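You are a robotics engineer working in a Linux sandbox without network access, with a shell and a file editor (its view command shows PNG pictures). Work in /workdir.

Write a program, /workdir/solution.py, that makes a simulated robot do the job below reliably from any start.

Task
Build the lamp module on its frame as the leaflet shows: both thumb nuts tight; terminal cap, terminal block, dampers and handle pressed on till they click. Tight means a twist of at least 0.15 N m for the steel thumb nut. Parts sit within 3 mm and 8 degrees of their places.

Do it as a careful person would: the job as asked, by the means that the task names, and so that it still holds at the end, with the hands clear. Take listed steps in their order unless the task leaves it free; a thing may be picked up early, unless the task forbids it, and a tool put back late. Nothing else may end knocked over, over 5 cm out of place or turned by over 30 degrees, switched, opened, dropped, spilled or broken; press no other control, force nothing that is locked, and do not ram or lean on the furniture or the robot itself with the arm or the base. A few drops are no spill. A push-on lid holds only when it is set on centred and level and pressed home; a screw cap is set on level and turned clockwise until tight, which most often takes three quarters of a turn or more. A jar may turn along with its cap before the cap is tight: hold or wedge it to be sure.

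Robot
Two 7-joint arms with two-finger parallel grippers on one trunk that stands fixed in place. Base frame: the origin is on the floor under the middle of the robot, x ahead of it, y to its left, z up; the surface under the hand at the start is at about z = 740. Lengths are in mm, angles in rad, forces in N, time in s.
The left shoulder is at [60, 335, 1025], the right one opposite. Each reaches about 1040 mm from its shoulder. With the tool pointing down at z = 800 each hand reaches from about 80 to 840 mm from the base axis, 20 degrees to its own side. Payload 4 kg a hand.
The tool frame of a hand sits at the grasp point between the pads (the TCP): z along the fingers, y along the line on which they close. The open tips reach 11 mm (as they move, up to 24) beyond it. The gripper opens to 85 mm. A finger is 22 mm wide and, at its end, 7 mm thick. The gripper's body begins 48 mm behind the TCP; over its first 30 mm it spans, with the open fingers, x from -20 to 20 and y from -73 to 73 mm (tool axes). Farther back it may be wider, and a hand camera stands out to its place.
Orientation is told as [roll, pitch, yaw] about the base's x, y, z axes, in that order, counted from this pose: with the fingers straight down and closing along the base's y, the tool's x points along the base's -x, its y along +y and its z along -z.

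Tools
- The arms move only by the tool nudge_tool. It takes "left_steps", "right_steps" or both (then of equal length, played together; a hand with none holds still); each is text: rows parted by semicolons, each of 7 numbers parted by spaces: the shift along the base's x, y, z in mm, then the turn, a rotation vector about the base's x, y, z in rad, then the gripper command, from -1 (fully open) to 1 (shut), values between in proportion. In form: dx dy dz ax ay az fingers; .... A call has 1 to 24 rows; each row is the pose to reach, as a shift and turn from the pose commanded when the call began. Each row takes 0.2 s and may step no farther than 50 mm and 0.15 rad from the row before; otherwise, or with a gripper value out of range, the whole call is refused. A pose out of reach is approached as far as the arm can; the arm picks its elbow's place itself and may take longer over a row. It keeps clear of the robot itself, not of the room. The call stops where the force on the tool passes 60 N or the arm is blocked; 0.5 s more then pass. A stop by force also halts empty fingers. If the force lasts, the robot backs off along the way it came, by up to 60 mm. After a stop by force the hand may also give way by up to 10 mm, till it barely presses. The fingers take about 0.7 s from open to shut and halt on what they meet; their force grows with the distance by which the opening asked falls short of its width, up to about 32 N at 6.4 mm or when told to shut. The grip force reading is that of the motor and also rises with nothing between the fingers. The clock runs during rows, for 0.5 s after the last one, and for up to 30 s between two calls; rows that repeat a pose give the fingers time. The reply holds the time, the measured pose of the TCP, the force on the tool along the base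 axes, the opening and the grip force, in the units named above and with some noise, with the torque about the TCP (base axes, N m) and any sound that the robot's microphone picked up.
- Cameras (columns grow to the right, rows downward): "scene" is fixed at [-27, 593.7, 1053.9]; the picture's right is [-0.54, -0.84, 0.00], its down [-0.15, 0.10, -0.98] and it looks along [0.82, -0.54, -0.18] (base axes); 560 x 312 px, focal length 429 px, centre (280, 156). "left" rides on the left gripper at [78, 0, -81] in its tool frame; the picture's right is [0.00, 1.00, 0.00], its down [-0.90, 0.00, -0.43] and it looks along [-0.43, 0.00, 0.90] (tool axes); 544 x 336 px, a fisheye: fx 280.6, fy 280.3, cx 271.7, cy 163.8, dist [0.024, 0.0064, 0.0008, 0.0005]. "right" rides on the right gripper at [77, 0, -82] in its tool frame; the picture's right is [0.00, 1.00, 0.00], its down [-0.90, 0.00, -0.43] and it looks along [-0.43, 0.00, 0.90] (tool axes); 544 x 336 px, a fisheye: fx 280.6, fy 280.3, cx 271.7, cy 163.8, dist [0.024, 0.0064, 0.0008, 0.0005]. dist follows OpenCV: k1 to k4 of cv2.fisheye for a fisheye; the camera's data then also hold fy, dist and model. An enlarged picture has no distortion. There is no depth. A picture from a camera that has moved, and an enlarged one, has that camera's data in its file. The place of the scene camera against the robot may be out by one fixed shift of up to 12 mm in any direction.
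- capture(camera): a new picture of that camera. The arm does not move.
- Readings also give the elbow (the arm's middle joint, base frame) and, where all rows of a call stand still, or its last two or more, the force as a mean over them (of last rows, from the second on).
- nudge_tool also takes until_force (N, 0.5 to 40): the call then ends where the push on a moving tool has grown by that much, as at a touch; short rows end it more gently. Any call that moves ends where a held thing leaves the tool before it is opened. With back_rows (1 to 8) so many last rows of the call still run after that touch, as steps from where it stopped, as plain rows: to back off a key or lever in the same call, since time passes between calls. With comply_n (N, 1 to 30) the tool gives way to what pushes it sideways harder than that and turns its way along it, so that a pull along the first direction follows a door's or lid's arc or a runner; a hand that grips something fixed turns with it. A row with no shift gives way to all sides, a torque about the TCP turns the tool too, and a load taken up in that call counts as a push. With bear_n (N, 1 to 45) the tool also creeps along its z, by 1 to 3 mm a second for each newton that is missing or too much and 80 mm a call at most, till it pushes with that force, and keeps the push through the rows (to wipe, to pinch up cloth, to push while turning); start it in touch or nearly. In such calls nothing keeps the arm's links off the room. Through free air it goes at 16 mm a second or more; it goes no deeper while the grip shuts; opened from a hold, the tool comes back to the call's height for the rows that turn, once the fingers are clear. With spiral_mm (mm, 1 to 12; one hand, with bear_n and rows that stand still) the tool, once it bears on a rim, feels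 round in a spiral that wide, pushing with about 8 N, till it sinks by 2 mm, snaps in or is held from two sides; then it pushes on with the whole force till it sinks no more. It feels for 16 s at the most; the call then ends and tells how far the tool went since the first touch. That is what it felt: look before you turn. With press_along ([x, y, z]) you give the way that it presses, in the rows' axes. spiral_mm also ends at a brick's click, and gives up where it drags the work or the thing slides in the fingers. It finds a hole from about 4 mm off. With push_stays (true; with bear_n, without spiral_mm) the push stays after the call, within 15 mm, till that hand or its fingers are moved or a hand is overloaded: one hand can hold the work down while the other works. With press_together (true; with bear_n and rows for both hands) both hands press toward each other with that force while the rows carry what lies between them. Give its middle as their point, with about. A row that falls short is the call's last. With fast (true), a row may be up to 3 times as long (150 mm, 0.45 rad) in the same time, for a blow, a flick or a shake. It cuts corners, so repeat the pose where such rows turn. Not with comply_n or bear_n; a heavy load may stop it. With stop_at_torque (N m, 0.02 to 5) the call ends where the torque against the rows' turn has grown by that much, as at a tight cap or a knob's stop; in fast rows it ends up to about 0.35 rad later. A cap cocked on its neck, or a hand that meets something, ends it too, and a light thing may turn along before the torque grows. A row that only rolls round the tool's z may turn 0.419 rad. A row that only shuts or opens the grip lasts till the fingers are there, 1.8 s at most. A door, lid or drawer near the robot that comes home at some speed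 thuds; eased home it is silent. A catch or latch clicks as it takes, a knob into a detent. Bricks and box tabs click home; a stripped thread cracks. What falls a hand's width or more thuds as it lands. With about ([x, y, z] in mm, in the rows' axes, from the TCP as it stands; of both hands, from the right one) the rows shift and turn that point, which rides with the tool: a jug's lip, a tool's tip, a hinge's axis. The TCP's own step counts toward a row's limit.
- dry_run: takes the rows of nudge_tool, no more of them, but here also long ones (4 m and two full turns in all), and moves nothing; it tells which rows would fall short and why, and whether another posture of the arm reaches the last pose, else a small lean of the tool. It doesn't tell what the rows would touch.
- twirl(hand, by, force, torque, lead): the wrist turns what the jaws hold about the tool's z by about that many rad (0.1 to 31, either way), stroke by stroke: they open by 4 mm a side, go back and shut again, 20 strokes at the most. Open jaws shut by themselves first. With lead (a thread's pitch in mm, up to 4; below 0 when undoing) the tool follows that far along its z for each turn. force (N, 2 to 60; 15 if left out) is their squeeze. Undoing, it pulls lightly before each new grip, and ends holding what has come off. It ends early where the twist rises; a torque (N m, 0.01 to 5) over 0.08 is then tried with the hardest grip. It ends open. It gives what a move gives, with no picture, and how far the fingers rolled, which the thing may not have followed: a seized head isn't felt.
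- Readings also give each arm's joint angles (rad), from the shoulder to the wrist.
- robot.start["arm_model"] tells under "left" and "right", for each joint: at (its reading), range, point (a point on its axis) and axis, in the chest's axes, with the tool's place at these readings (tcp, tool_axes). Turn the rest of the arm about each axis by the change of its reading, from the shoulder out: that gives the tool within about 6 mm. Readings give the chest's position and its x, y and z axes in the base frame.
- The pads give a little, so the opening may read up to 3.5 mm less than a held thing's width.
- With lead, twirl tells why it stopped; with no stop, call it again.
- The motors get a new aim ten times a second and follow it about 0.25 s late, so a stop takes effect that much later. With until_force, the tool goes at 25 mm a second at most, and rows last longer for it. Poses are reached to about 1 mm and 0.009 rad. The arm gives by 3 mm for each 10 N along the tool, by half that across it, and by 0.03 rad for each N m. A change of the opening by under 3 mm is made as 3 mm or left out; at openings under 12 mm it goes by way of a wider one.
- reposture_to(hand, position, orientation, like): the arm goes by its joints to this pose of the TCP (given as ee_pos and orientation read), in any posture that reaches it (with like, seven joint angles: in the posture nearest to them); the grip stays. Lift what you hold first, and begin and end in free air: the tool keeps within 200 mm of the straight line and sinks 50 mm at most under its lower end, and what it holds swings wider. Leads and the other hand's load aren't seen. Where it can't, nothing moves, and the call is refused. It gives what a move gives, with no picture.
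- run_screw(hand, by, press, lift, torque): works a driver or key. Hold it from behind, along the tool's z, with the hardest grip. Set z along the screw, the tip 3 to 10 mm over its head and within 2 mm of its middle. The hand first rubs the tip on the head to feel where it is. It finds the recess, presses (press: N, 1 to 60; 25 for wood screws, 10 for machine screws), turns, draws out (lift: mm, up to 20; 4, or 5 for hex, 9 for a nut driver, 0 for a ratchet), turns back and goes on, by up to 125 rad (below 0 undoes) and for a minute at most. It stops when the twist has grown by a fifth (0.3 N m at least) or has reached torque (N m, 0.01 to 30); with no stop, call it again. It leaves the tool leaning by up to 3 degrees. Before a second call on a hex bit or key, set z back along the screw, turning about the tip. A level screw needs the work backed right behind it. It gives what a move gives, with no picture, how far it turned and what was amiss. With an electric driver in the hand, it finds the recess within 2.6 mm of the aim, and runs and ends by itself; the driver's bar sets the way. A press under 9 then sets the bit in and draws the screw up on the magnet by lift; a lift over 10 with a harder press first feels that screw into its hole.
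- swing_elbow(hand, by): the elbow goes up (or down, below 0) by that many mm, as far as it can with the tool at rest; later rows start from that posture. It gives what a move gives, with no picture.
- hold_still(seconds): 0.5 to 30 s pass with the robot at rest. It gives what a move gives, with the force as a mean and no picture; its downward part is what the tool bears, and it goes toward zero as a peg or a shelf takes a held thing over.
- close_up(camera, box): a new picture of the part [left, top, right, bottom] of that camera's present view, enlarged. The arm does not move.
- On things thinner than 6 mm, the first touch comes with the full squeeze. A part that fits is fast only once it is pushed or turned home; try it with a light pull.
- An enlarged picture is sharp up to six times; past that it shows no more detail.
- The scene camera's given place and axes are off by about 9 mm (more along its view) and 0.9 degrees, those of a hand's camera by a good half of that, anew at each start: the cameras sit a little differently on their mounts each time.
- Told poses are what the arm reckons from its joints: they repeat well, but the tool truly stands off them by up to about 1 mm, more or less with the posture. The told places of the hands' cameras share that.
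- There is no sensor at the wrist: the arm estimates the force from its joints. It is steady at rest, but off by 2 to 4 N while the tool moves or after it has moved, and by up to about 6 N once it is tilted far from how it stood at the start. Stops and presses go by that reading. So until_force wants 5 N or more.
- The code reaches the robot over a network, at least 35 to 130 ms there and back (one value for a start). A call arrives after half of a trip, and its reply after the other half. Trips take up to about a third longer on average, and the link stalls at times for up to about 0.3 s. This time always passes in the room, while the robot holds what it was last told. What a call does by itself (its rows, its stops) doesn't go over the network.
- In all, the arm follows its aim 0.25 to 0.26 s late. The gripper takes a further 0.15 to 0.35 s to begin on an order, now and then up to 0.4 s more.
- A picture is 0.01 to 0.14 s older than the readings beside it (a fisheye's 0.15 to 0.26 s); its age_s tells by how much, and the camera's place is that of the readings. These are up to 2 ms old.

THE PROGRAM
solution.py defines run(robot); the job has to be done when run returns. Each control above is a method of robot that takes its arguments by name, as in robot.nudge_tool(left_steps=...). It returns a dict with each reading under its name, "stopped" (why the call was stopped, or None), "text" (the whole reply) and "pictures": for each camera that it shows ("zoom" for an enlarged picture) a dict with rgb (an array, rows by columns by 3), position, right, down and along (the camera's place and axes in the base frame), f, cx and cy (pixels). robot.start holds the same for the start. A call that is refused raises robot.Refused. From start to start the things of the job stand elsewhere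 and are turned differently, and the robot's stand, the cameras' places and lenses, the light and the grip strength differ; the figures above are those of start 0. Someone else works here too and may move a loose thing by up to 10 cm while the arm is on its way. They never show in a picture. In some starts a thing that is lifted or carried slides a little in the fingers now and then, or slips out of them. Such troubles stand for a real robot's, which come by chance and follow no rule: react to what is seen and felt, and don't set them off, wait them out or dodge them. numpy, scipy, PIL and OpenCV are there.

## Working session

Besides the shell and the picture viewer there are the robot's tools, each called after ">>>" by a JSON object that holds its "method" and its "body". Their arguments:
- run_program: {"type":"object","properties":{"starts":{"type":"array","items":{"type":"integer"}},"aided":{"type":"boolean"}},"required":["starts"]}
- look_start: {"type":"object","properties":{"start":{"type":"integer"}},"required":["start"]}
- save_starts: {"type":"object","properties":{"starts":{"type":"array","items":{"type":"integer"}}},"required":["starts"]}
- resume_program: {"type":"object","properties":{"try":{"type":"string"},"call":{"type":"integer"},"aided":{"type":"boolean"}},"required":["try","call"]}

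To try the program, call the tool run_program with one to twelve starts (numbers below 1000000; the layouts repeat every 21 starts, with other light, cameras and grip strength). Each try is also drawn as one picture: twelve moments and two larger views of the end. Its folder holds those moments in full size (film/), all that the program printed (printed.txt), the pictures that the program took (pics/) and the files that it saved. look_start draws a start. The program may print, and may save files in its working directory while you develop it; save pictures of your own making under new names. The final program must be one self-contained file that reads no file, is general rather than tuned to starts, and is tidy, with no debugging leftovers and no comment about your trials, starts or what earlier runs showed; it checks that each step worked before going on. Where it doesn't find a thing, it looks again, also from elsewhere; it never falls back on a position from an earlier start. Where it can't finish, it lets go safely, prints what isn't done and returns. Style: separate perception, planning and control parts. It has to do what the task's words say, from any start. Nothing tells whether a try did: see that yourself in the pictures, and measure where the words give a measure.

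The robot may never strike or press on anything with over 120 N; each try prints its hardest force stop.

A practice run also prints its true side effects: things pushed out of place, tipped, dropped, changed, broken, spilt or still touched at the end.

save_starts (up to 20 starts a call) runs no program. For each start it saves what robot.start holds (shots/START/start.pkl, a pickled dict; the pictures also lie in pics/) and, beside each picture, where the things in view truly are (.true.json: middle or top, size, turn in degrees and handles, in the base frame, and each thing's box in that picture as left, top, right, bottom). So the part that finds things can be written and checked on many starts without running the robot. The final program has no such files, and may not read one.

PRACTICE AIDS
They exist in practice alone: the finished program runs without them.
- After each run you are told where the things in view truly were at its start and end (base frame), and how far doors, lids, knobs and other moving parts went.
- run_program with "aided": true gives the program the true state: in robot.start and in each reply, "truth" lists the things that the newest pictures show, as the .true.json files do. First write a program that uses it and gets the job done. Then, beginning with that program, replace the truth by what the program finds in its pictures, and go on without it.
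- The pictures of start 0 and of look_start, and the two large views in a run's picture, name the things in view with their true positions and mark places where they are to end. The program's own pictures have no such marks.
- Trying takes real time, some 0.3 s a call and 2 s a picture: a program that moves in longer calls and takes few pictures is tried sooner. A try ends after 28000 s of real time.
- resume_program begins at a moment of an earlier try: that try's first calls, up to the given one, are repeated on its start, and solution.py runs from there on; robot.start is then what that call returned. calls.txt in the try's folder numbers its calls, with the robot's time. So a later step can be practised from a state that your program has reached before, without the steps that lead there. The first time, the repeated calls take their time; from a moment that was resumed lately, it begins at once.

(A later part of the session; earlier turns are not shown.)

```bash
cd /workdir; cat src/g_arm.py src/h_job.py
```

```text
# ======================================================================================================
# Control: one arm with its gripper and camera
# ======================================================================================================

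class Trouble(Exception):
    """A move or a check went wrong; the step may be tried again."""


def finger_command(gap):
    return float(np.clip(1 - gap / 42.5, -1, 1))


def straight_path(side, start, goal, step):
    """Tool poses along a line, turning the way round that the last joint allows and leaning where reach asks for it."""
    ends = []
    for tool in (start, goal):
        yaw = middle_yaw(side, tool) + wrist_roll(side, tool)
        ends.append([*tool[:3, 3], *turn_of(tool @ DOWN @ upright(0, 0, 0, -yaw))[:2], yaw])
    change = np.subtract(ends[1], ends[0])
    count = int(max(norm(change[:3]) / step, (norm(change[3:5]) + abs(change[5])) / 0.11)) + 1
    path = [pose(v[:3], (*v[3:5], 0)) @ upright(0, 0, 0, v[5]) @ DOWN for v in np.linspace(*ends, count + 1)[1:]]
    return list(within_reach(side, path, WRIST_REACH + 5)[0])


class Arm:
    CLEAR = TABLE + 135     # at this height of the TCP the empty hand passes over everything

    def __init__(self, robot, side):
        self.robot, self.side = robot, side
        self.lens = robot.start["pictures"][side]
        self.fingers = -1.0
        self.datum = 0.0        # added to told heights, so that the camera sees the bench top at TABLE
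        self.levelled = False
        self._read(robot.start)
        self.told_mount = self.mount = inverse(self.tool) @ told_camera(self.lens)
        self.settled = True

    def _read(self, reply):
        turn = Rotation.from_euler("xyz", reply[self.side + "_orientation"]).as_rotvec()
        self.tool = raised(pose(reply[self.side + "_ee_pos"], turn) @ DOWN, self.datum)
        self.gap = reply[self.side + "_finger_gap"]
        self.force = np.array(reply[self.side + "_ft_force"], float)
        self.torque = np.array(reply[self.side + "_ft_torque"], float)

    def call(self, control, **arguments):
        try:
            reply = getattr(self.robot, control)(**arguments)
        except self.robot.Refused as refusal:
            raise Trouble(f"{control} was refused: {refusal}") from refusal
        self._read(reply)
        self.settled = control == "hold_still"
        return reply

    def play(self, rows, **options):
        """Plays rows of shift, turn and gripper command from where the tool stands."""
        text = ";".join(" ".join(f"{v:.4f}" for v in row) for row in rows)
        self.fingers = rows[-1][6]
        return self.call("nudge_tool", **{self.side + "_steps": text}, **options)

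    def row_to(self, goal):
        return (*(goal[:3, 3] - self.tool[:3, 3]), *turn_of(goal @ inverse(self.tool)), self.fingers)

    def move(self, *goals, step=45, **options):
        """Goes in straight lines through the goals, which have to be reached."""
        path = [self.tool]
        for goal in goals:
            if not np.allclose(goal, path[-1]):
                path += straight_path(self.side, path[-1], goal, step)
                path.append(path[-1])
        for first in range(1, len(path), 24):
            stopped = self.play([self.row_to(goal) for goal in path[first:first + 24]], **options)["stopped"]
            if stopped:
                raise Trouble(f"the {self.side} hand was stopped: {stopped}")
        if norm(self.tool[:3, 3] - path[-1][:3, 3]) > 6:
            raise Trouble(f"the {self.side} hand fell short")

    def travel(self, goal, height=CLEAR, step=45):
        """Goes up, across and down."""
        self.move(at_least(self.tool, height), at_least(goal, height), goal, step=step)

    def park(self):
        rest = upright(470, 430 * SIDES[self.side], 930, 2.75 * SIDES[self.side]) @ DOWN
        if norm(self.tool[:3, 3] - rest[:3, 3]) > 10:
            self.travel(rest)

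    def line_up(self, goal):
        """Makes good what friction in the joints left of a move from above, by coming down anew."""
        goal = within_reach(self.side, goal, WRIST_REACH + 5)[0][0]
        for _ in range(3):
            if norm(self.tool[:2, 3] - goal[:2, 3]) < 0.25 and norm(turn_of(goal @ inverse(self.tool))) < 0.008:
                return
            self.play([self.row_to(raised(goal, up)) for up in (3, 6, 6, 4, 2, 0, 0)])

    def lower(self, depth, force, step=1.0):
        """Goes straight down until it touches with that force."""
        count = min(int(depth / step) + 1, 24)
        return self.play([(0, 0, -depth * (k + 1) / count, 0, 0, 0, self.fingers) for k in range(count)], until_force=force)

    def bear_down(self, force):
        """Presses down and keeps the push until this hand moves again."""
        self.play([(0, 0, 0, 0, 0, 0, self.fingers)] * 6, bear_n=force, press_along=[0, 0, -1], push_stays=True)

    def open_to(self, gap):
        self.play([(0, 0, 0, 0, 0, 0, finger_command(gap))])

    def shut(self):
        self.open_to(0)

    def picture(self, box):
        if not self.settled:
            self.call("hold_still", seconds=0.5)
        return self.robot.close_up(camera=self.side, box=[int(round(v)) for v in box])["pictures"]["zoom"]

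    def view(self, box):
        return View(self.picture(box), self.told_mount, self.mount, self.gap, self.datum)

    def look_at(self, points, margin):
        """An enlarged view that holds these points with a margin (mm) round them."""
        lens, points = self.lens, apply(inverse(self.tool @ self.mount), points)
        pixels = fisheye_pixels(points, [lens["f"], lens["fy"]], [lens["cx"], lens["cy"]], lens["dist"])
        middle = np.clip((pixels.min(0) + pixels.max(0)) / 2, [100, 45], [444, 290])
        half = np.maximum(np.ptp(pixels, axis=0) / 2 + margin * lens["f"] / norm(points.mean(0)), 45)
        half = np.maximum(half, 0.6 * half.max())
        return self.view([*np.maximum(middle - half, [50, 0]), *np.minimum(middle + half, [494, 336])])

    def calibrate(self):
        """Finds how the camera sits on the hand.  Returns the support of that fit."""
        shots, told = [], []
        for gap, box in ((17, (202, 170, 342, 320)), (64, (142, 150, 402, 336))):
            self.open_to(gap)
            shots.append((self.picture(box), self.gap))
            told.append(inverse(self.tool) @ told_camera(shots[-1][0]))
        told.append(self.told_mount)
        self.told_mount = pose(np.mean([m[:3, 3] for m in told], 0), np.mean([turn_of(m) for m in told], 0))
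        views = [View(picture, self.told_mount, self.told_mount, gap) for picture, gap in shots]
        self.mount, support = fit_mount(views, self.told_mount)
        return support


# ======================================================================================================
# Control: the job
# ======================================================================================================

SURVEYS = [[(x, y) for y, row in ((-210, 1), (50, 1), (300, -1)) for x in (570, 690, 810)[::row]],
           [(x, y) for y, row in ((-340, 1), (-90, -1), (170, 1), (430, -1)) for x in (540, 650, 760, 870)[::row]]]
SURVEY_BOX = (122, 0, 422, 175)
PITCH = 0.8


class Job:
    def __init__(self, robot):
        self.arms = {side: Arm(robot, side) for side in SIDES}
        self.bench = Bench()
        self.wanted = [kind for kind, _ in STEPS]

    def take(self, side):
        """The arm that works next; the other one stands aside."""
        for arm in self.arms.values():
            if arm.side != side:
                arm.park()
        return self.arms[side]

    # ---- looking

    def calibrate(self):
        for arm in self.arms.values():
            arm.park()
            for _ in range(3):
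                if arm.calibrate() > 0.7:
                    break
                arm.move(pose(arm.tool[:3, 3], (0, 0, -0.5 * SIDES[arm.side])) @ pose(-arm.tool[:3, 3]) @ arm.tool)

    def survey(self):
        """Looks over the whole bench, and again from elsewhere if something is missing."""
        views = []
        for spots in SURVEYS:
            for spot in spots:
                arm = self.take("left" if spot[1] > 0 else "right")
                if arm.gap < 60:
                    arm.open_to(64)
                arm.travel(plan_lookout(arm.side, arm.mount, spot))
                views.append(arm.view(SURVEY_BOX))
            missing = self.bench.recognise(views, self.wanted)
            if not missing:
                break
        return missing

    def see_frame(self, arm, held=None):
        """Measures where the frame stands, and the first time with each arm, how high the bench top seems."""
        bench = self.bench
        view = arm.look_at(bench.frame.points, 5)
        others = [thing.solid for thing in bench.mounted()] + ([(held.kind.shape, view.tool @ held.place)] if held else [])
        guess = upright(*bench.frame.place[:2, 3], TABLE, yaw_of(bench.frame.place))
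        place, support = locate([view], FRAME_SHAPE, guess, [5, 5, 0.3 if arm.levelled else 2, 0.003, 0.003, 0.05], others,
                                search=plane_search(4.5, 0.04, 1.5, 0.02))
        if support < 0.5:
            raise Trouble("the frame is not where it was")
        if not arm.levelled:
            rise = TABLE - place[2, 3]
            arm.datum, arm.tool, arm.levelled, place = arm.datum + rise, raised(arm.tool, rise), True, raised(place, rise)
        bench.frame.place = place

    def see_thing(self, arm, thing, spread, search=None, margin=8):
        """Measures the pose of a thing that stands by itself.  Returns the support of that fit."""
        view = arm.look_at(thing.points, margin)
        spread = np.array(spread) * [1, 1, 1, 1, 1, 1e-3 if thing.kind.is_round else 1]
        others = self.bench.solids(thing.middle, thing, 130)
        thing.place, support = locate([view], thing.kind.shape, thing.place, spread, others, search)
        return support

    def see_held(self, arm, held):
        """Checks how a part lies between the fingers; `held` has its pose in the tool's axes."""
        shape = held.kind.shape
        view = arm.look_at(apply(arm.tool, held.points), 8)
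        guess, pads = view.tool @ held.place, view.tool @ pose((0, 0, tip_depth(arm.gap) - 5))
        x, z, pitch = grid((9, 1.5), (9, 1.5), (0.3, 0.06)).T
        slides = np.column_stack([x, 0 * x, z, 0 * x, pitch, 0 * x])
        stayed = locate([view], shape, guess, [0.5, 0.4, 0.15, 0.01, 0.015, 0.01], about=pads)
        slid = locate([view], shape, guess, [5, 0.4, 5, 0.01, 0.2, 0.01], search=slides, about=pads)
        place, support = slid if slid[1] > stayed[1] + 0.06 else stayed
        if support < 0.4:
            raise Trouble(f"the {held.kind.name} is not seen in the hand")
        held.place = inverse(view.tool) @ place

    def see_seat(self, arm, held, seat):
        """Where a seat is now.  The cap's goes by the lamp, which has some play on the frame."""
        self.see_frame(arm, held)
        if held.kind is not CAP:
            return self.bench.frame.place @ seat
        lamp = next(thing for thing in self.bench.mounted() if thing.kind is LAMP)
        on_lamp = inverse(lamp.place) @ self.bench.frame.place @ seat
        view = arm.look_at(apply(lamp.place, circle(0, 0, 40, 14)), 8)
        others = [thing.solid for thing in self.bench.mounted() if thing.kind is not LAMP] + [(CAP_SHAPE, view.tool @ held.place)]
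        return locate([view], LAMP_SHAPE, lamp.place, [1, 1, 0.3, 0.005, 0.005, 1e-4], others)[0] @ on_lamp

    # ---- handling

    def level(self):
        """Lets each hand's camera measure the frame from close by."""
        for side in ("right", "left"):
            arm = self.take(side)
            arm.travel(plan_lookout(side, arm.mount, self.bench.frame.place[:2, 3], 230))
            self.see_frame(arm)

    def grip(self, thing, plan):
        """Takes hold of a thing.  Returns the arm and the thing as it lies in the tool."""
        arm, grasp, kind = self.take(plan.side), plan.grasp, thing.kind
        thing.place = plan.places[0]
        arm.open_to(grasp.open_gap)
        arm.travel(raised(plan.tool, 40))
        if kind is FRAME:
            self.see_frame(arm)
        elif self.see_thing(arm, thing, [3, 3, 0.3, 0.003, 0.003, 0.06], plane_search(3, 0 if kind.is_round else 0.05)) < 0.45:
            raise Trouble(f"the {kind.name} is not where it was")
        goal = within_reach(arm.side, thing.place @ grasp.part_tool)[0][0]
        arm.move(raised(goal, 28))
        arm.move(goal, step=5, until_force=10)
        arm.shut()
        if abs(arm.gap + 1 - grasp.width) > 3.5:
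            raise Trouble(f"the fingers did not close on the {kind.name}")
        if kind is FRAME:
            self.see_frame(arm)
        else:
            self.see_thing(arm, thing, [1.5, 1.5, 0.2, 0.02, 0.02, 0.05], margin=4)
        return arm, Thing(kind, inverse(arm.tool) @ thing.place)

    def let_go(self, arm, grasp):
        arm.open_to(grasp.release_gap)
        arm.move(raised(arm.tool, 14), step=5)
        arm.move(raised(arm.tool, 30))

    def draw_frame(self):
        """Slides the frame a little, if that brings its seats within better reach."""
        goal = plan_frame_place(self.bench)
        plan = goal is not None and plan_transfer(self.bench, self.bench.frame, goal)
        if plan:
            arm, held = self.grip(self.bench.frame, plan)
            arm.move(goal @ inverse(held.place), step=5)
            self.bench.frame.place = arm.tool @ held.place
            self.let_go(arm, plan.grasp)
            self.see_frame(arm)

    def insert(self, arm, held, seat):
        """Brings the held part down into its seat (given in the frame's axes).  Returns how high it then stands."""
        kind = held.kind
        above = max(kind.entry + 3 - (seat[2, 3] - self.seat_height), 3)
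        beside = pose((*kind.sidestep, 0)) @ seat
        carry = arm.tool[2, 3] + TABLE + 100 - apply(arm.tool, held.points)[:, 2].min()
        arm.move(raised(arm.tool, 14), step=5)
        arm.travel(at_least(self.bench.frame.place @ beside @ inverse(held.place), carry), carry, step=25)
        self.see_held(arm, held)
        self.see_frame(arm, held)
        start = raised(self.bench.frame.place @ beside @ inverse(held.place), above)
        arm.move(raised(start, 22), step=25)
        arm.move(start, raised(self.bench.frame.place @ seat @ inverse(held.place), above), step=5, until_force=10)
        for attempt in range(3):
            self.see_held(arm, held)
            goal = self.see_seat(arm, held, seat)
            arm.line_up(raised(goal @ inverse(held.place), above))
            arm.lower(above + 2, 8)
            height = (inverse(goal) @ arm.tool @ held.place)[2, 3]
            if height < {"loose": 1.5, "click": kind.entry - 3.5, "thread": 7.5}[kind.fastening]:
                break
            arm.move(raised(goal @ inverse(held.place), above + 4), raised(goal @ inverse(held.place), above), step=4)
        return height

    def see_mounted(self, arm, kind, seat, height=0.0):
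        """Looks at a part that was let go at its seat.  Returns it as it stands."""
        self.see_frame(arm)
        thing = Thing(kind, raised(self.bench.frame.place @ seat, height))
        support = self.see_thing(arm, thing, [0.5, 0.5, 3, 0.02, 0.02, 0.02])
        if support < 0.4:
            raise Trouble(f"the {kind.name} is not seen at its place")
        return thing

    def press_home(self, thing, seat, side):
        """Presses on a part with the shut finger tips until it clicks."""
        seated = Thing(thing.kind, self.bench.frame.place @ seat)
        plan = plan_press(self.bench, seated, [side]) or plan_press(self.bench, seated)
        arm = self.take(plan.side)
        arm.shut()
        height = thing.place[2, 3] - seated.place[2, 3]
        arm.travel(raised(plan.tool, height + 15), plan.tool[2, 3] + 40 if plan.side == side else Arm.CLEAR)
        arm.move(raised(plan.tool, height + 3), step=4, until_force=10)
        arm.line_up(raised(plan.tool, height + 3))
        for force in (15, 28, 40):
            reply = arm.lower(arm.tool[2, 3] - plan.tool[2, 3] + 0.3 * force + 2, force)
            if "click" in reply["text"]:
                break
        arm.move(raised(arm.tool, 40))

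    def screw_down(self, nut, seat):
        """Turns a nut down its stud until it is tight, while the other hand holds the frame."""
        turning, stroke = plan_turning(self.bench, nut)
        holding = plan_holding(self.bench, turning, stroke)
        holder = self.take(holding.side)
        holder.shut()
        holder.travel(raised(holding.tool, 15))
        holder.lower(22, 6, step=3)
        holder.bear_down(15)
        arm, grasp = self.arms[turning.side], turning.grasp
        arm.open_to(grasp.release_gap)
        arm.travel(raised(turning.tool, 40))
        heading = inverse(self.bench.frame.place)[:3, :3] @ turning.places[0][:3, :3]
        height = nut.place[2, 3] - (self.bench.frame.place @ seat)[2, 3]
        stops = 0
        for number in range(30):
            self.see_frame(arm)
            nut.place = raised(self.bench.frame.place @ seat, height)
            self.see_thing(arm, nut, [0.15, 0.15, 2, 0.003, 0.003, 1], margin=4)
            height = nut.place[2, 3] - (self.bench.frame.place @ seat)[2, 3]
            axis = upright(*nut.place[:3, 3], yaw_of(self.bench.frame.place @ turning.places[0] @ inverse(self.bench.frame.place))
                           if False else yaw_of(turning.places[0]))
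            start = axis @ upright(0, 0, 0, stroke[1]) @ grasp.part_tool
            if number == 0:
                arm.move(raised(axis @ grasp.part_tool, 20))
                arm.move(axis @ grasp.part_tool, step=5, until_force=10)
                arm.move(start)
            count = min(int((height - 0.4) / PITCH * 2 * np.pi / (stroke[0] - stroke[1])), 8)
            if count < 1:
                stops += bool(self.turn_nut(arm, axis, grasp, stroke, careful=True))
                if stops == 3:
                    break
            for _ in range(count):
                self.turn_nut(arm, axis, grasp, stroke)
        arm.move(axis @ grasp.part_tool)
        self.let_go(arm, grasp)
        arm.park()
        holder.move(raised(holder.tool, 40))

    def turn_nut(self, arm, axis, grasp, stroke, careful=False):
        """One stroke: back with open fingers, shut, clockwise, open.  Tells whether the twist stopped it."""
        def rows(first, last, step):
            angles = np.linspace(first, last, int(np.ceil(abs(last - first) / step)) + 1)[1:]
            return [arm.row_to(axis @ upright(0, 0, 0, angle) @ grasp.part_tool) for angle in angles]

        now = wrap(yaw_of(arm.tool @ DOWN) - yaw_of(axis @ grasp.part_tool @ DOWN))
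        back = rows(now, stroke[0], 0.14)
        arm.play(back + [(*back[-1][:6], 1.0)])
        stopped = arm.play(rows(stroke[0], stroke[1], 0.07 if careful else 0.14), **({"stop_at_torque": 0.3} if careful else {}))["stopped"]
        if careful:
            arm.call("hold_still", seconds=0.5)
        arm.open_to(grasp.release_gap)
        return stopped

    def mount(self, kind, seat):
        bench = self.bench
        goal = bench.frame.place @ seat
        plans = [(plan, thing) for thing in bench.loose if thing.kind is kind for plan in [plan_transfer(bench, thing, goal)] if plan]
        if not plans:
            raise Trouble(f"no {kind.name} is seen within reach")
        plan, thing = min(plans, key=lambda pair: pair[0].cost)
        aim = inverse(bench.frame.place) @ plan.places[1]
        self.seat_height = seat[2, 3]
        arm, held = self.grip(thing, plan)
        bench.loose.remove(thing)
        height = self.insert(arm, held, aim)
        self.let_go(arm, plan.grasp)
        thing = self.see_mounted(arm, kind, seat, 0 if kind.fastening == "loose" else height)
        if kind.fastening == "click":
            self.press_home(thing, seat, arm.side)
            thing = self.see_mounted(arm, kind, seat)
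        if kind.fastening == "thread":
            self.screw_down(thing, seat)
        bench.built.append((kind, seat))
        self.wanted.remove(kind)

    def build(self):
        self.calibrate()
        self.survey()
        self.level()
        self.draw_frame()
        for kind, seat in STEPS:
            for attempt in range(3):
                try:
                    self.mount(kind, seat)
                    break
                except Trouble as trouble:
                    print(f"{kind.name}: {trouble}")
                    for arm in self.arms.values():
                        arm.open_to(min(arm.gap + 8, 85))
                        arm.move(at_least(arm.tool, Arm.CLEAR))
                    print(self.survey())
            else:
                break
        for arm in self.arms.values():
            arm.park()


def run(robot):
    Job(robot).build()
```

```bash
cd /workdir; cat src/c_view.py src/d_find.py src/e_recognise.py
```

```text
# ======================================================================================================
# Perception: pictures and edge fitting
# ======================================================================================================

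def told_camera(picture):
    axes = np.column_stack([picture["right"], picture["down"], picture["along"]])
    return pose(picture["position"], Rotation.from_matrix(axes).as_rotvec())


# Colours as log(R/G), log(B/G) and log brightness, each less that of the bench top.
COLOURS = {"bench": (0, 0, 0), "black": (0.32, 0.2, -0.7), "grey": (0.31, 0.19, 0.1), "cream": (0.36, 0, 0.25),
           "lilac": (0.52, 0.5, 0.35), "blue": (-0.18, 0.74, -0.3), "red": (1.3, 0.13, -0.4),
           "orange": (1.06, -0.52, -0.3), "yellow": (0.54, -0.66, -0.3)}
BENCH_TINT = (-0.31, -0.22)


class View:
    """One picture of a hand camera, with the poses that camera and tool had for it."""

    def __init__(self, picture, told_mount, mount, gap, datum=0.0):
        self.rgb = np.ascontiguousarray(picture["rgb"][:, :, :3])
        self.focal = np.array([picture["f"], picture.get("fy", picture["f"])], float)
        self.centre = np.array([picture["cx"], picture["cy"]], float) - 0.5
        self.distortion = np.array(picture["dist"], float) if picture.get("model") == "fisheye" else None
        self.tool = raised(told_camera(picture) @ inverse(told_mount), datum)
        self.camera = self.tool @ mount
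        self.gap = gap
        self.tone = cv2.GaussianBlur(np.sqrt(self.rgb.astype(np.float32) + 8), (0, 0), 0.8)

    def edge_field(self):
        """Thinned edges as vectors at twice their angle, so that both signs of contrast count alike."""
        slopes = [cv2.Sobel(self.tone, cv2.CV_32F, *way, scale=1 / 8) for way in ((1, 0), (0, 1))]
        dx, dy = (2 * slope - slope.mean(2, keepdims=True) for slope in slopes)
        power = (dx * dx + dy * dy).mean(2)
        peak = cv2.dilate(power, np.ones((3, 3), np.uint8)) + 1e-9
        weight = (power / peak) ** 2 / (peak + 0.2 ** 2)
        return np.dstack([(dx * dx - dy * dy).mean(2) * weight, 2 * (dx * dy).mean(2) * weight])

    def colours(self):
        """Each pixel's number in COLOURS; -1 on the fingers."""
        level = np.log(cv2.GaussianBlur(self.rgb.astype(np.float32), (0, 0), 1.0) + 4)
        tints = np.dstack([level[..., 0] - level[..., 1], level[..., 2] - level[..., 1], level.mean(2)])
        on_bench = np.linalg.norm(tints[..., :2] - BENCH_TINT, axis=2) < 0.2
        tints -= np.median(tints[on_bench], 0) if on_bench.mean() > 0.03 else (*BENCH_TINT, 4.7)
        numbers = np.argmin([(((tints - colour) * (1, 1, 0.35)) ** 2).sum(2) for colour in COLOURS.values()], 0)
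        fingers = self.cover([apply(self.tool, body) for body in fingers_shape(self.gap).bodies], 9)
        return np.where(fingers, -1, numbers)

    def mask(self, colours):
        return np.isin(self.colours, [list(COLOURS).index(name) for name in colours])

    def outline(self, points):
        return cv2.convexHull(np.clip(self.project(points), -4000, 4000).astype(np.float32))[:, 0]

    def cover(self, bodies, margin=0):
        """The pixels that these convex bodies cover."""
        covered = np.zeros(self.rgb.shape[:2], np.uint8)
        for body in bodies:
            cv2.fillConvexPoly(covered, self.outline(body).round().astype(np.int32), 1)
        return cv2.dilate(covered, np.ones((2 * margin + 1,) * 2, np.uint8)) > 0

    def at_height(self, pixels, height):
        """The points at that height which these pixels of an enlarged picture show."""
        rays = np.column_stack([(np.atleast_2d(pixels) - self.centre) / self.focal, np.ones(len(np.atleast_2d(pixels)))])
        rays = rays @ self.camera[:3, :3].T
        return self.camera[:3, 3] + rays * (height - self.camera[2, 3]) / rays[:, 2:]

    def pixels(self, points):
        """Picture places of points given in the camera's axes."""
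        if self.distortion is None:
            return points[:, :2] / np.maximum(points[:, 2:], 1e-3) * self.focal + self.centre
        return fisheye_pixels(points, self.focal, self.centre, self.distortion)

    def project(self, points):
        return self.pixels(apply(inverse(self.camera), np.atleast_2d(points)))

    def screens(self, others):
        """All that may hide an edge, the fingers too, each with its pose in the camera's axes."""
        return [(shape, inverse(self.camera) @ place) for shape, place in [(fingers_shape(self.gap), self.tool), *others]]

    def contains(self, pixels, border=2):
        return ((pixels > border) & (pixels < np.array(self.rgb.shape[1::-1]) - 1 - border)).all(-1)


def fisheye_pixels(points, focal, centre, distortion):
    off_axis = np.maximum(np.hypot(points[:, 0], points[:, 1]), 1e-9)
    angle = np.arctan2(off_axis, points[:, 2])
    bent = angle * np.polyval([*distortion[::-1], 1.0], angle ** 2)
    return points[:, :2] * (bent / off_axis)[:, None] * focal + centre


def sample(image, pixels):
    pixels = pixels.astype(np.float32)
    return cv2.remap(image, pixels[..., 0], pixels[..., 1], cv2.INTER_LINEAR, borderMode=cv2.BORDER_REPLICATE)


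class Trace:
    """The edges of a shape laid over one view, with the picture's edge strength across each of them."""

    STEP = 0.5

    def __init__(self, view, shape, camera_shape, screens, reach_mm, spacing_px=6):
        scale = view.focal[0] / norm(apply(camera_shape, shape.points.mean(0)))
        self.view, self.shape, self.scale = view, shape, scale
        edges, fractions = shape.edge_samples(inverse(camera_shape)[:3, 3], spacing_px / scale)
        points = apply(camera_shape, shape.at(edges, fractions))
        keep = view.contains(view.pixels(points), 4) & (points[:, 2] > 20)
        for screen, camera_screen in screens:
            screen_camera = inverse(camera_screen)
            keep[keep] = ~screen.hides(screen_camera[:3, 3], apply(screen_camera, points[keep]), margin=0.4)
        self.edges, self.fractions = edges[keep], fractions[keep]
        self.points = shape.at(self.edges, self.fractions)
        self.pixels = view.pixels(points[keep])
        ahead = view.pixels(apply(camera_shape, shape.at(self.edges, self.fractions + 0.01))) - self.pixels
        tangents = ahead / np.maximum(np.linalg.norm(ahead, axis=1, keepdims=True), 1e-12)
        self.normals = tangents[:, ::-1] * [1, -1]
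        count = int(np.ceil(max(reach_mm * scale, 5) / self.STEP))
        self.offsets = np.arange(-count, count + 1) * self.STEP
        self.strength = self._strength(tangents, count) if len(self.edges) else np.zeros((0, 2 * count + 1))

    def _strength(self, tangents, count):
        across = np.arange(-count - 2, count + 3) * self.STEP
        lines = self.pixels[:, None] + self.normals[:, None] * across[:, None]
        tone = sum(sample(self.view.tone, lines + k * tangents[:, None]) for k in (-2.4, -1.2, 0, 1.2, 2.4)) / 5
        slope = (tone[:, 4:] - tone[:, :-4]) / (4 * self.STEP)
        grey = slope.mean(2)
        slope = np.sqrt(grey ** 2 + 4 * slope.var(2))
        peak = cv2.dilate(slope, np.ones((1, 7), np.uint8))
        return (slope / np.maximum(peak, 1e-6)) ** 6 * peak ** 2 / (peak ** 2 + 0.15 ** 2)

    def shift(self, camera_shape, points=None):
        """How far each sample moves across its edge when the shape takes another pose."""
        moved = self.view.pixels(apply(camera_shape, self.points if points is None else points))
        return ((moved - self.pixels) * self.normals).sum(1)

    def pull(self, shift, width):
        """Where the picture draws each sample to, and how firmly (0 to 1)."""
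        weight = self.strength * np.exp(-0.5 * ((self.offsets - shift[:, None]) / width) ** 2)
        total = weight.sum(1) + 1e-9
        return weight @ self.offsets / total, total / (total + 0.8)

    def support(self, shift, width=1.2):
        """Each sample's edge strength (0 to 1) at its place."""
        return (self.strength * np.exp(-0.5 * ((self.offsets - shift[:, None]) / width) ** 2)).max(1, initial=0)


def fit_edges(scene, spread, reach_mm, guess=None):
    """Finds the values that lay model edges best onto picture edges.

    scene(values) lists (view, shape, camera_shape, screens); the values are expected within `spread` of zero.
    Returns the values and, for each entry of the scene, the share of its edges that the picture bears out.
    """
    spread = np.array(spread, float)
    values = np.zeros(len(spread)) if guess is None else np.array(guess, float)
    while True:
        traces = [Trace(*entry, reach_mm) for entry in scene(values)]
        nudged = [scene(values + 1e-3 * step) for step in np.diag(spread)]
        slopes = [np.column_stack([trace.shift(entries[k][2]) for entries in nudged]) / 1e-3
                  for k, trace in enumerate(traces)]
        change = np.zeros(len(spread))
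        for share in (0.5, 0.5, 0.4, 0.4, 0.3, 0.3, 0.2, 0.2, 0.15, 0.15):
            normal, gradient = np.eye(len(spread)), -values / spread
            for trace, slope in zip(traces, slopes):
                width = max(share * reach_mm * trace.scale, 1.2)
                goal, firmness = trace.pull(slope @ change, width)
                weighted = slope.T * firmness / (4 * width ** 2)
                normal, gradient = normal + weighted @ slope, gradient + weighted @ goal
            change = np.linalg.solve(normal, gradient)
        values = values + change * spread
        if reach_mm <= 0.6:
            return values, [float(t.support(s @ change).sum() / max(len(s), 12)) for t, s in zip(traces, slopes)]
        reach_mm = max(reach_mm / 2, 0.6)


def match_edges(view, shape, camera_shape, changes, blur_mm, screens=()):
    """Scores many poses (camera_shape @ change) by how well the shape's edges meet edges of like direction."""
    trace = Trace(view, shape, camera_shape, screens, 0.6, 10)
    if len(trace.points) < 8:
        return np.zeros(len(changes))
    chosen = np.linspace(0, len(trace.points) - 1, min(len(trace.points), 160)).astype(int)
    points, normals = trace.points[chosen], trace.normals[chosen]
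    field = cv2.GaussianBlur(view.edge_field, (0, 0), max(blur_mm * trace.scale, 0.8))
    tried = camera_shape @ changes
    moved = points @ tried[:, :3, :3].transpose(0, 2, 1) + tried[:, None, :3, 3]
    found = sample(field, view.pixels(moved.reshape(-1, 3)).reshape(len(tried), -1, 2))
    doubled = np.column_stack([normals[:, 0] ** 2 - normals[:, 1] ** 2, 2 * normals[:, 0] * normals[:, 1]])
    return np.sqrt(np.maximum((found * doubled).sum(2), 0)).mean(1)


# ======================================================================================================
# Perception: the camera's mount, things on the bench, the part in the hand
# ======================================================================================================

def fit_mount(views, told_mount):
    """The camera's true pose in the tool, from views of the fingers.  Returns it with the edges' support."""
    camera_tool, fingers = inverse(told_mount), [fingers_shape(view.gap) for view in views]
    offsets = grid((15, 1.5), (15, 1.5), (18, 3))
    changes = inverse(camera_tool) @ poses(np.hstack([offsets, 0 * offsets])) @ camera_tool
    scores = sum(match_edges(view, shape, camera_tool, changes, 0.8) for view, shape in zip(views, fingers))

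    def placed(values):
        return pose(values[:3]) @ camera_tool @ pose(turn=values[3:])

    def scene(values):
        return [(view, shape, placed(values), ()) for view, shape in zip(views, fingers)]

    values, support = fit_edges(scene, [8, 8, 8, 0.012, 0.012, 0.012], 2.4, [*offsets[scores.argmax()], 0, 0, 0])
    return inverse(placed(values)), min(support)


def locate(views, shape, guess, spread, others=(), search=None, about=None, reach_mm=1.5):
    """Refines a thing's pose.  Returns it with the support of its edges.

    `spread` is its doubt as three shifts and three turns in the axes `about` (the base's, at the thing, if not given);
    `search` lists such changes to be tried first.
    """
    about = pose(guess[:3, 3]) if about is None else about
    screens = [view.screens(others) for view in views]

    def placed(values):
        return about @ pose(values[:3], values[3:]) @ inverse(about) @ guess

    def scene(values):
        return [(view, shape, inverse(view.camera) @ placed(values), hiding) for view, hiding in zip(views, screens)]

    start = None
    if search is not None:
        changes = inverse(guess) @ about @ poses(search) @ inverse(about) @ guess
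        start = search[sum(match_edges(*entry[:3], changes, 0.8, entry[3]) for entry in scene(np.zeros(6))).argmax()]
    values, support = fit_edges(scene, spread, reach_mm, start)
    return placed(values), float(np.mean(support))


def plane_search(shift, turn=0.0, step=1.5, turn_step=0.05):
    """Changes of a pose that keep it on the bench."""
    x, y, yaw = grid((shift, step), (shift, step), (turn, turn_step)).T
    return np.column_stack([x, y, 0 * x, 0 * x, 0 * x, yaw])


# ======================================================================================================
# Perception: which thing stands where
# ======================================================================================================

def patches(view, colours):
    """Convex outlines of the patches of these colours that lie wholly in view, with bench top round them."""
    mask = cv2.morphologyEx(view.mask(colours).astype(np.uint8), cv2.MORPH_OPEN, np.ones((3, 3), np.uint8))
    mask = cv2.morphologyEx(mask, cv2.MORPH_CLOSE, np.ones((5, 5), np.uint8))
    for contour in cv2.findContours(mask, cv2.RETR_EXTERNAL, cv2.CHAIN_APPROX_NONE)[0]:
        if cv2.contourArea(contour) < 60 or not view.contains(contour[:, 0]).all():
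            continue
        hull = cv2.convexHull(contour)
        rim = view.colours[cv2.polylines(np.zeros_like(mask), [hull], True, 1, 13)
                           > cv2.fillConvexPoly(np.zeros_like(mask), hull, 1)]
        if (rim == 0).mean() > 0.35 and (rim < 0).mean() < 0.1:
            yield hull[:, 0].astype(np.float32)


def centroid(outline):
    moments = cv2.moments(outline)
    return np.array([moments["m10"], moments["m01"]]) / moments["m00"]


def lay_over(view, patch, points, place):
    """Shifts a pose level until the points' outline is centred on the patch.  Returns it with their overlap (0 to 1)."""
    outline = view.outline(apply(place, points))
    ends = view.at_height([centroid(outline), centroid(patch)], apply(place, points.mean(0))[2])
    outline = (outline + centroid(patch) - centroid(outline)).astype(np.float32)
    shared = cv2.intersectConvexConvex(outline, patch)[0]
    return pose(ends[1] - ends[0]) @ place, shared / (cv2.contourArea(outline) + cv2.contourArea(patch) - shared)


def outline_guesses(views, kind, rests):
    """Poses in which the kind's outline matches a patch of its colours, the best first."""
    points = kind.shape.points[ConvexHull(kind.shape.points).vertices]
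    guesses = []
    for view in views:
        for patch in patches(view, set(kind.colours) - {"bench"}):
            spot = view.at_height(centroid(patch), TABLE + 8)[0]
            for rest in rests:
                stands = abs(rest[2, 2]) > 0.99
                yaws = [0.0] if stands and kind.is_round else np.arange(0, 2 * np.pi / (kind.ways if stands else 1), np.pi / 24)
                tried = [lay_over(view, patch, points, upright(*spot[:2], TABLE, yaw) @ rest) for yaw in yaws]
                overlaps = np.array([overlap for _, overlap in tried])
                peaks = (overlaps >= np.roll(overlaps, 1)) & (overlaps >= np.roll(overlaps, -1))
                guesses += [tried[k] for k in np.flatnonzero(peaks & (overlaps > max(overlaps.max() - 0.08, 0.55)))]
    return sorted(guesses, key=lambda guess: -guess[1])


def alike(kind, a, b, within):
    """Whether two poses of a part are about the same."""
    return norm(a[:3, 3] - b[:3, 3]) < within and min(norm(turn_of(inverse(a) @ b @ way)) for way in kind.turns) < 0.3


def best_views(views, thing, count=2):
    """The views that show the thing whole, and most nearly from above."""
    def rating(view):
        pixels = view.project(thing.points)
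        shown = view.contains(pixels)
        columns, rows = pixels[shown].astype(int).T
        return (view.colours[rows, columns] >= 0).sum() / len(pixels) - norm((view.camera[:2, 3] - thing.place[:2, 3])) / 1500

    ranked = sorted(views, key=rating, reverse=True)
    return ranked[:1] + [view for view in ranked[1:count] if rating(view) > 0.75]


def colour_share(view, thing):
    """How much of what the thing covers in the view has its colours."""
    covered = view.cover([apply(thing.place, body) for body in thing.kind.shape.bodies]) & (view.colours >= 0)
    return (view.mask(thing.kind.colours) & covered).sum() / max(covered.sum(), 1)


def examine(views, kind, place, doubt, others=()):
    """Fits a guessed pose that may be off by `doubt`.  Returns how well edges and colours bear it out, and the thing."""
    near = best_views(views, Thing(kind, place))
    turn = 0.0 if kind.is_round and abs(place[2, 2]) > 0.99 else doubt / 45
    place, support = locate(near, kind.shape, place, [doubt, doubt, 1, 0.003, 0.003, turn + 1e-4], others,
                            search=plane_search(doubt, turn), reach_mm=2.4 if doubt > 2 else 1.2)
    score = support * min(colour_share(near[0], Thing(kind, place)) / 0.25, 1)
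    if kind is FRAME and near[0].mask(["yellow"])[near[0].cover([apply(place, circle(*LABEL, 6))])].any():
        score += 0.2
    return score, Thing(kind, place)


def sightings(views, kind, rests=(np.eye(4),), most=10):
    """Things of this kind on the bench top, as (score, thing)."""
    tried = []
    for place, overlap in outline_guesses(views, kind, rests):
        if len(tried) < most and not any(alike(kind, place, earlier, 6) for earlier, _ in tried):
            tried.append((place, overlap))
    return [(score * overlap, thing) for place, overlap in tried for score, thing in [examine(views, kind, place, 4.5)]]


def slot_sightings(views, holder, kinds):
    """The parts in the holder's slots, as (score, thing), with the holder the way round that suits them best."""
    ways = [[examine(views, kind, holder.place @ way @ slot, 1.0, [holder.solid]) for kind, slot in SLOTS if kind in kinds]
            for way in HOLDER.turns]
    return max(ways, key=lambda found: sum(max(score - 0.4, 0) for score, _ in found))


def overlaps(a, b):
    """Whether the middle of one thing lies over the other."""
    return any(cv2.pointPolygonTest(cv2.convexHull(p.points[:, :2].astype(np.float32)), tuple(q.middle[:2]), True) > -2
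               for p, q in ((a, b), (b, a)))


def choose(found, kinds, taken=()):
    """The best sightings that don't overlap, at most as many of each kind as `kinds` lists."""
    chosen = []
    for score, thing in sorted(found, key=lambda sighting: -sighting[0]):
        wanted = kinds.count(thing.kind) > [other.kind for other in chosen].count(thing.kind)
        if score > 0.47 and wanted and not any(overlaps(thing, other) for other in [*taken, *chosen]):
            chosen.append(thing)
    return chosen


def find_backdrop(views, things):
    """Wedges that stand for the leaflet and whatever else big rises behind the work, or None."""
    spots = [np.empty((0, 3))]
    for view in views:
        clutter = (view.colours > 0) & ~view.cover([thing.points for thing in things], 9)
        clutter = cv2.morphologyEx(clutter.astype(np.uint8), cv2.MORPH_OPEN, np.ones((5, 5), np.uint8))
        for contour in cv2.findContours(clutter, cv2.RETR_EXTERNAL, cv2.CHAIN_APPROX_NONE)[0]:
            points = view.at_height(contour[:, 0], TABLE)
            if cv2.contourArea(contour) > 4000 and points[:, 0].min() > 750:
                spots.append(points)
    spots = np.vstack(spots)
    feet = [(spots[np.abs(spots[:, 1] - y) < 20, 0].min(), y) for y in np.unique((spots[:, 1] / 20).round()) * 20]
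    wedges = [np.array([(x + back, y + 10 * s, TABLE + up) for s in BOTH for back, up in ((0, 0), (90, 230), (200, 230), (200, 0))])
              for x, y in feet]
    return Shape(wedges) if wedges else None


class Bench:
    """What is known of the bench: the frame, what is built on it, and what stands round it."""

    def __init__(self):
        self.frame = self.holder = self.backdrop = None
        self.loose = []
        self.built = []         # kinds with their poses in the frame's axes

    def mounted(self):
        return [Thing(kind, self.frame.place @ seat) for kind, seat in self.built]

    def things(self):
        return [thing for thing in (self.frame, self.holder) if thing] + self.mounted() + self.loose

    def solids(self, spot, without=None, reach=230):
        """All that stands within reach of a spot, as shapes with their poses."""
        near = [thing.solid for thing in self.things() if thing is not without and norm(thing.middle[:2] - spot[:2]) < reach]
        return near + ([(self.backdrop, np.eye(4))] if self.backdrop else [])

    def recognise(self, views, kinds):
        """Finds the frame, the holder and the loose parts of these kinds anew.  Returns the names of what it misses."""
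        frames = sightings(views, FRAME)
        if self.frame:
            frames = [(score + 0.1 * np.cos(yaw_of(thing.place) - yaw_of(self.frame.place)), thing) for score, thing in frames]
        stands = choose(frames + sightings(views, HOLDER), [FRAME, HOLDER])
        frame, self.holder = (next((thing for thing in stands if thing.kind is kind), None) for kind in (FRAME, HOLDER))
        self.frame = frame or self.frame
        self.loose = choose(slot_sightings(views, self.holder, kinds), kinds) if self.holder else []
        missing = list(kinds)
        for thing in self.loose:
            missing.remove(thing.kind)
        self.loose += choose([found for kind in set(missing) for found in sightings(views, kind)], missing, stands)
        self.backdrop = find_backdrop(views, stands + self.loose + (self.mounted() if frame else []))
        found = [thing.kind for thing in stands + self.loose]
        return sorted({kind.name for kind in [FRAME, *kinds] if found.count(kind) < max(kinds.count(kind), 1)})
```

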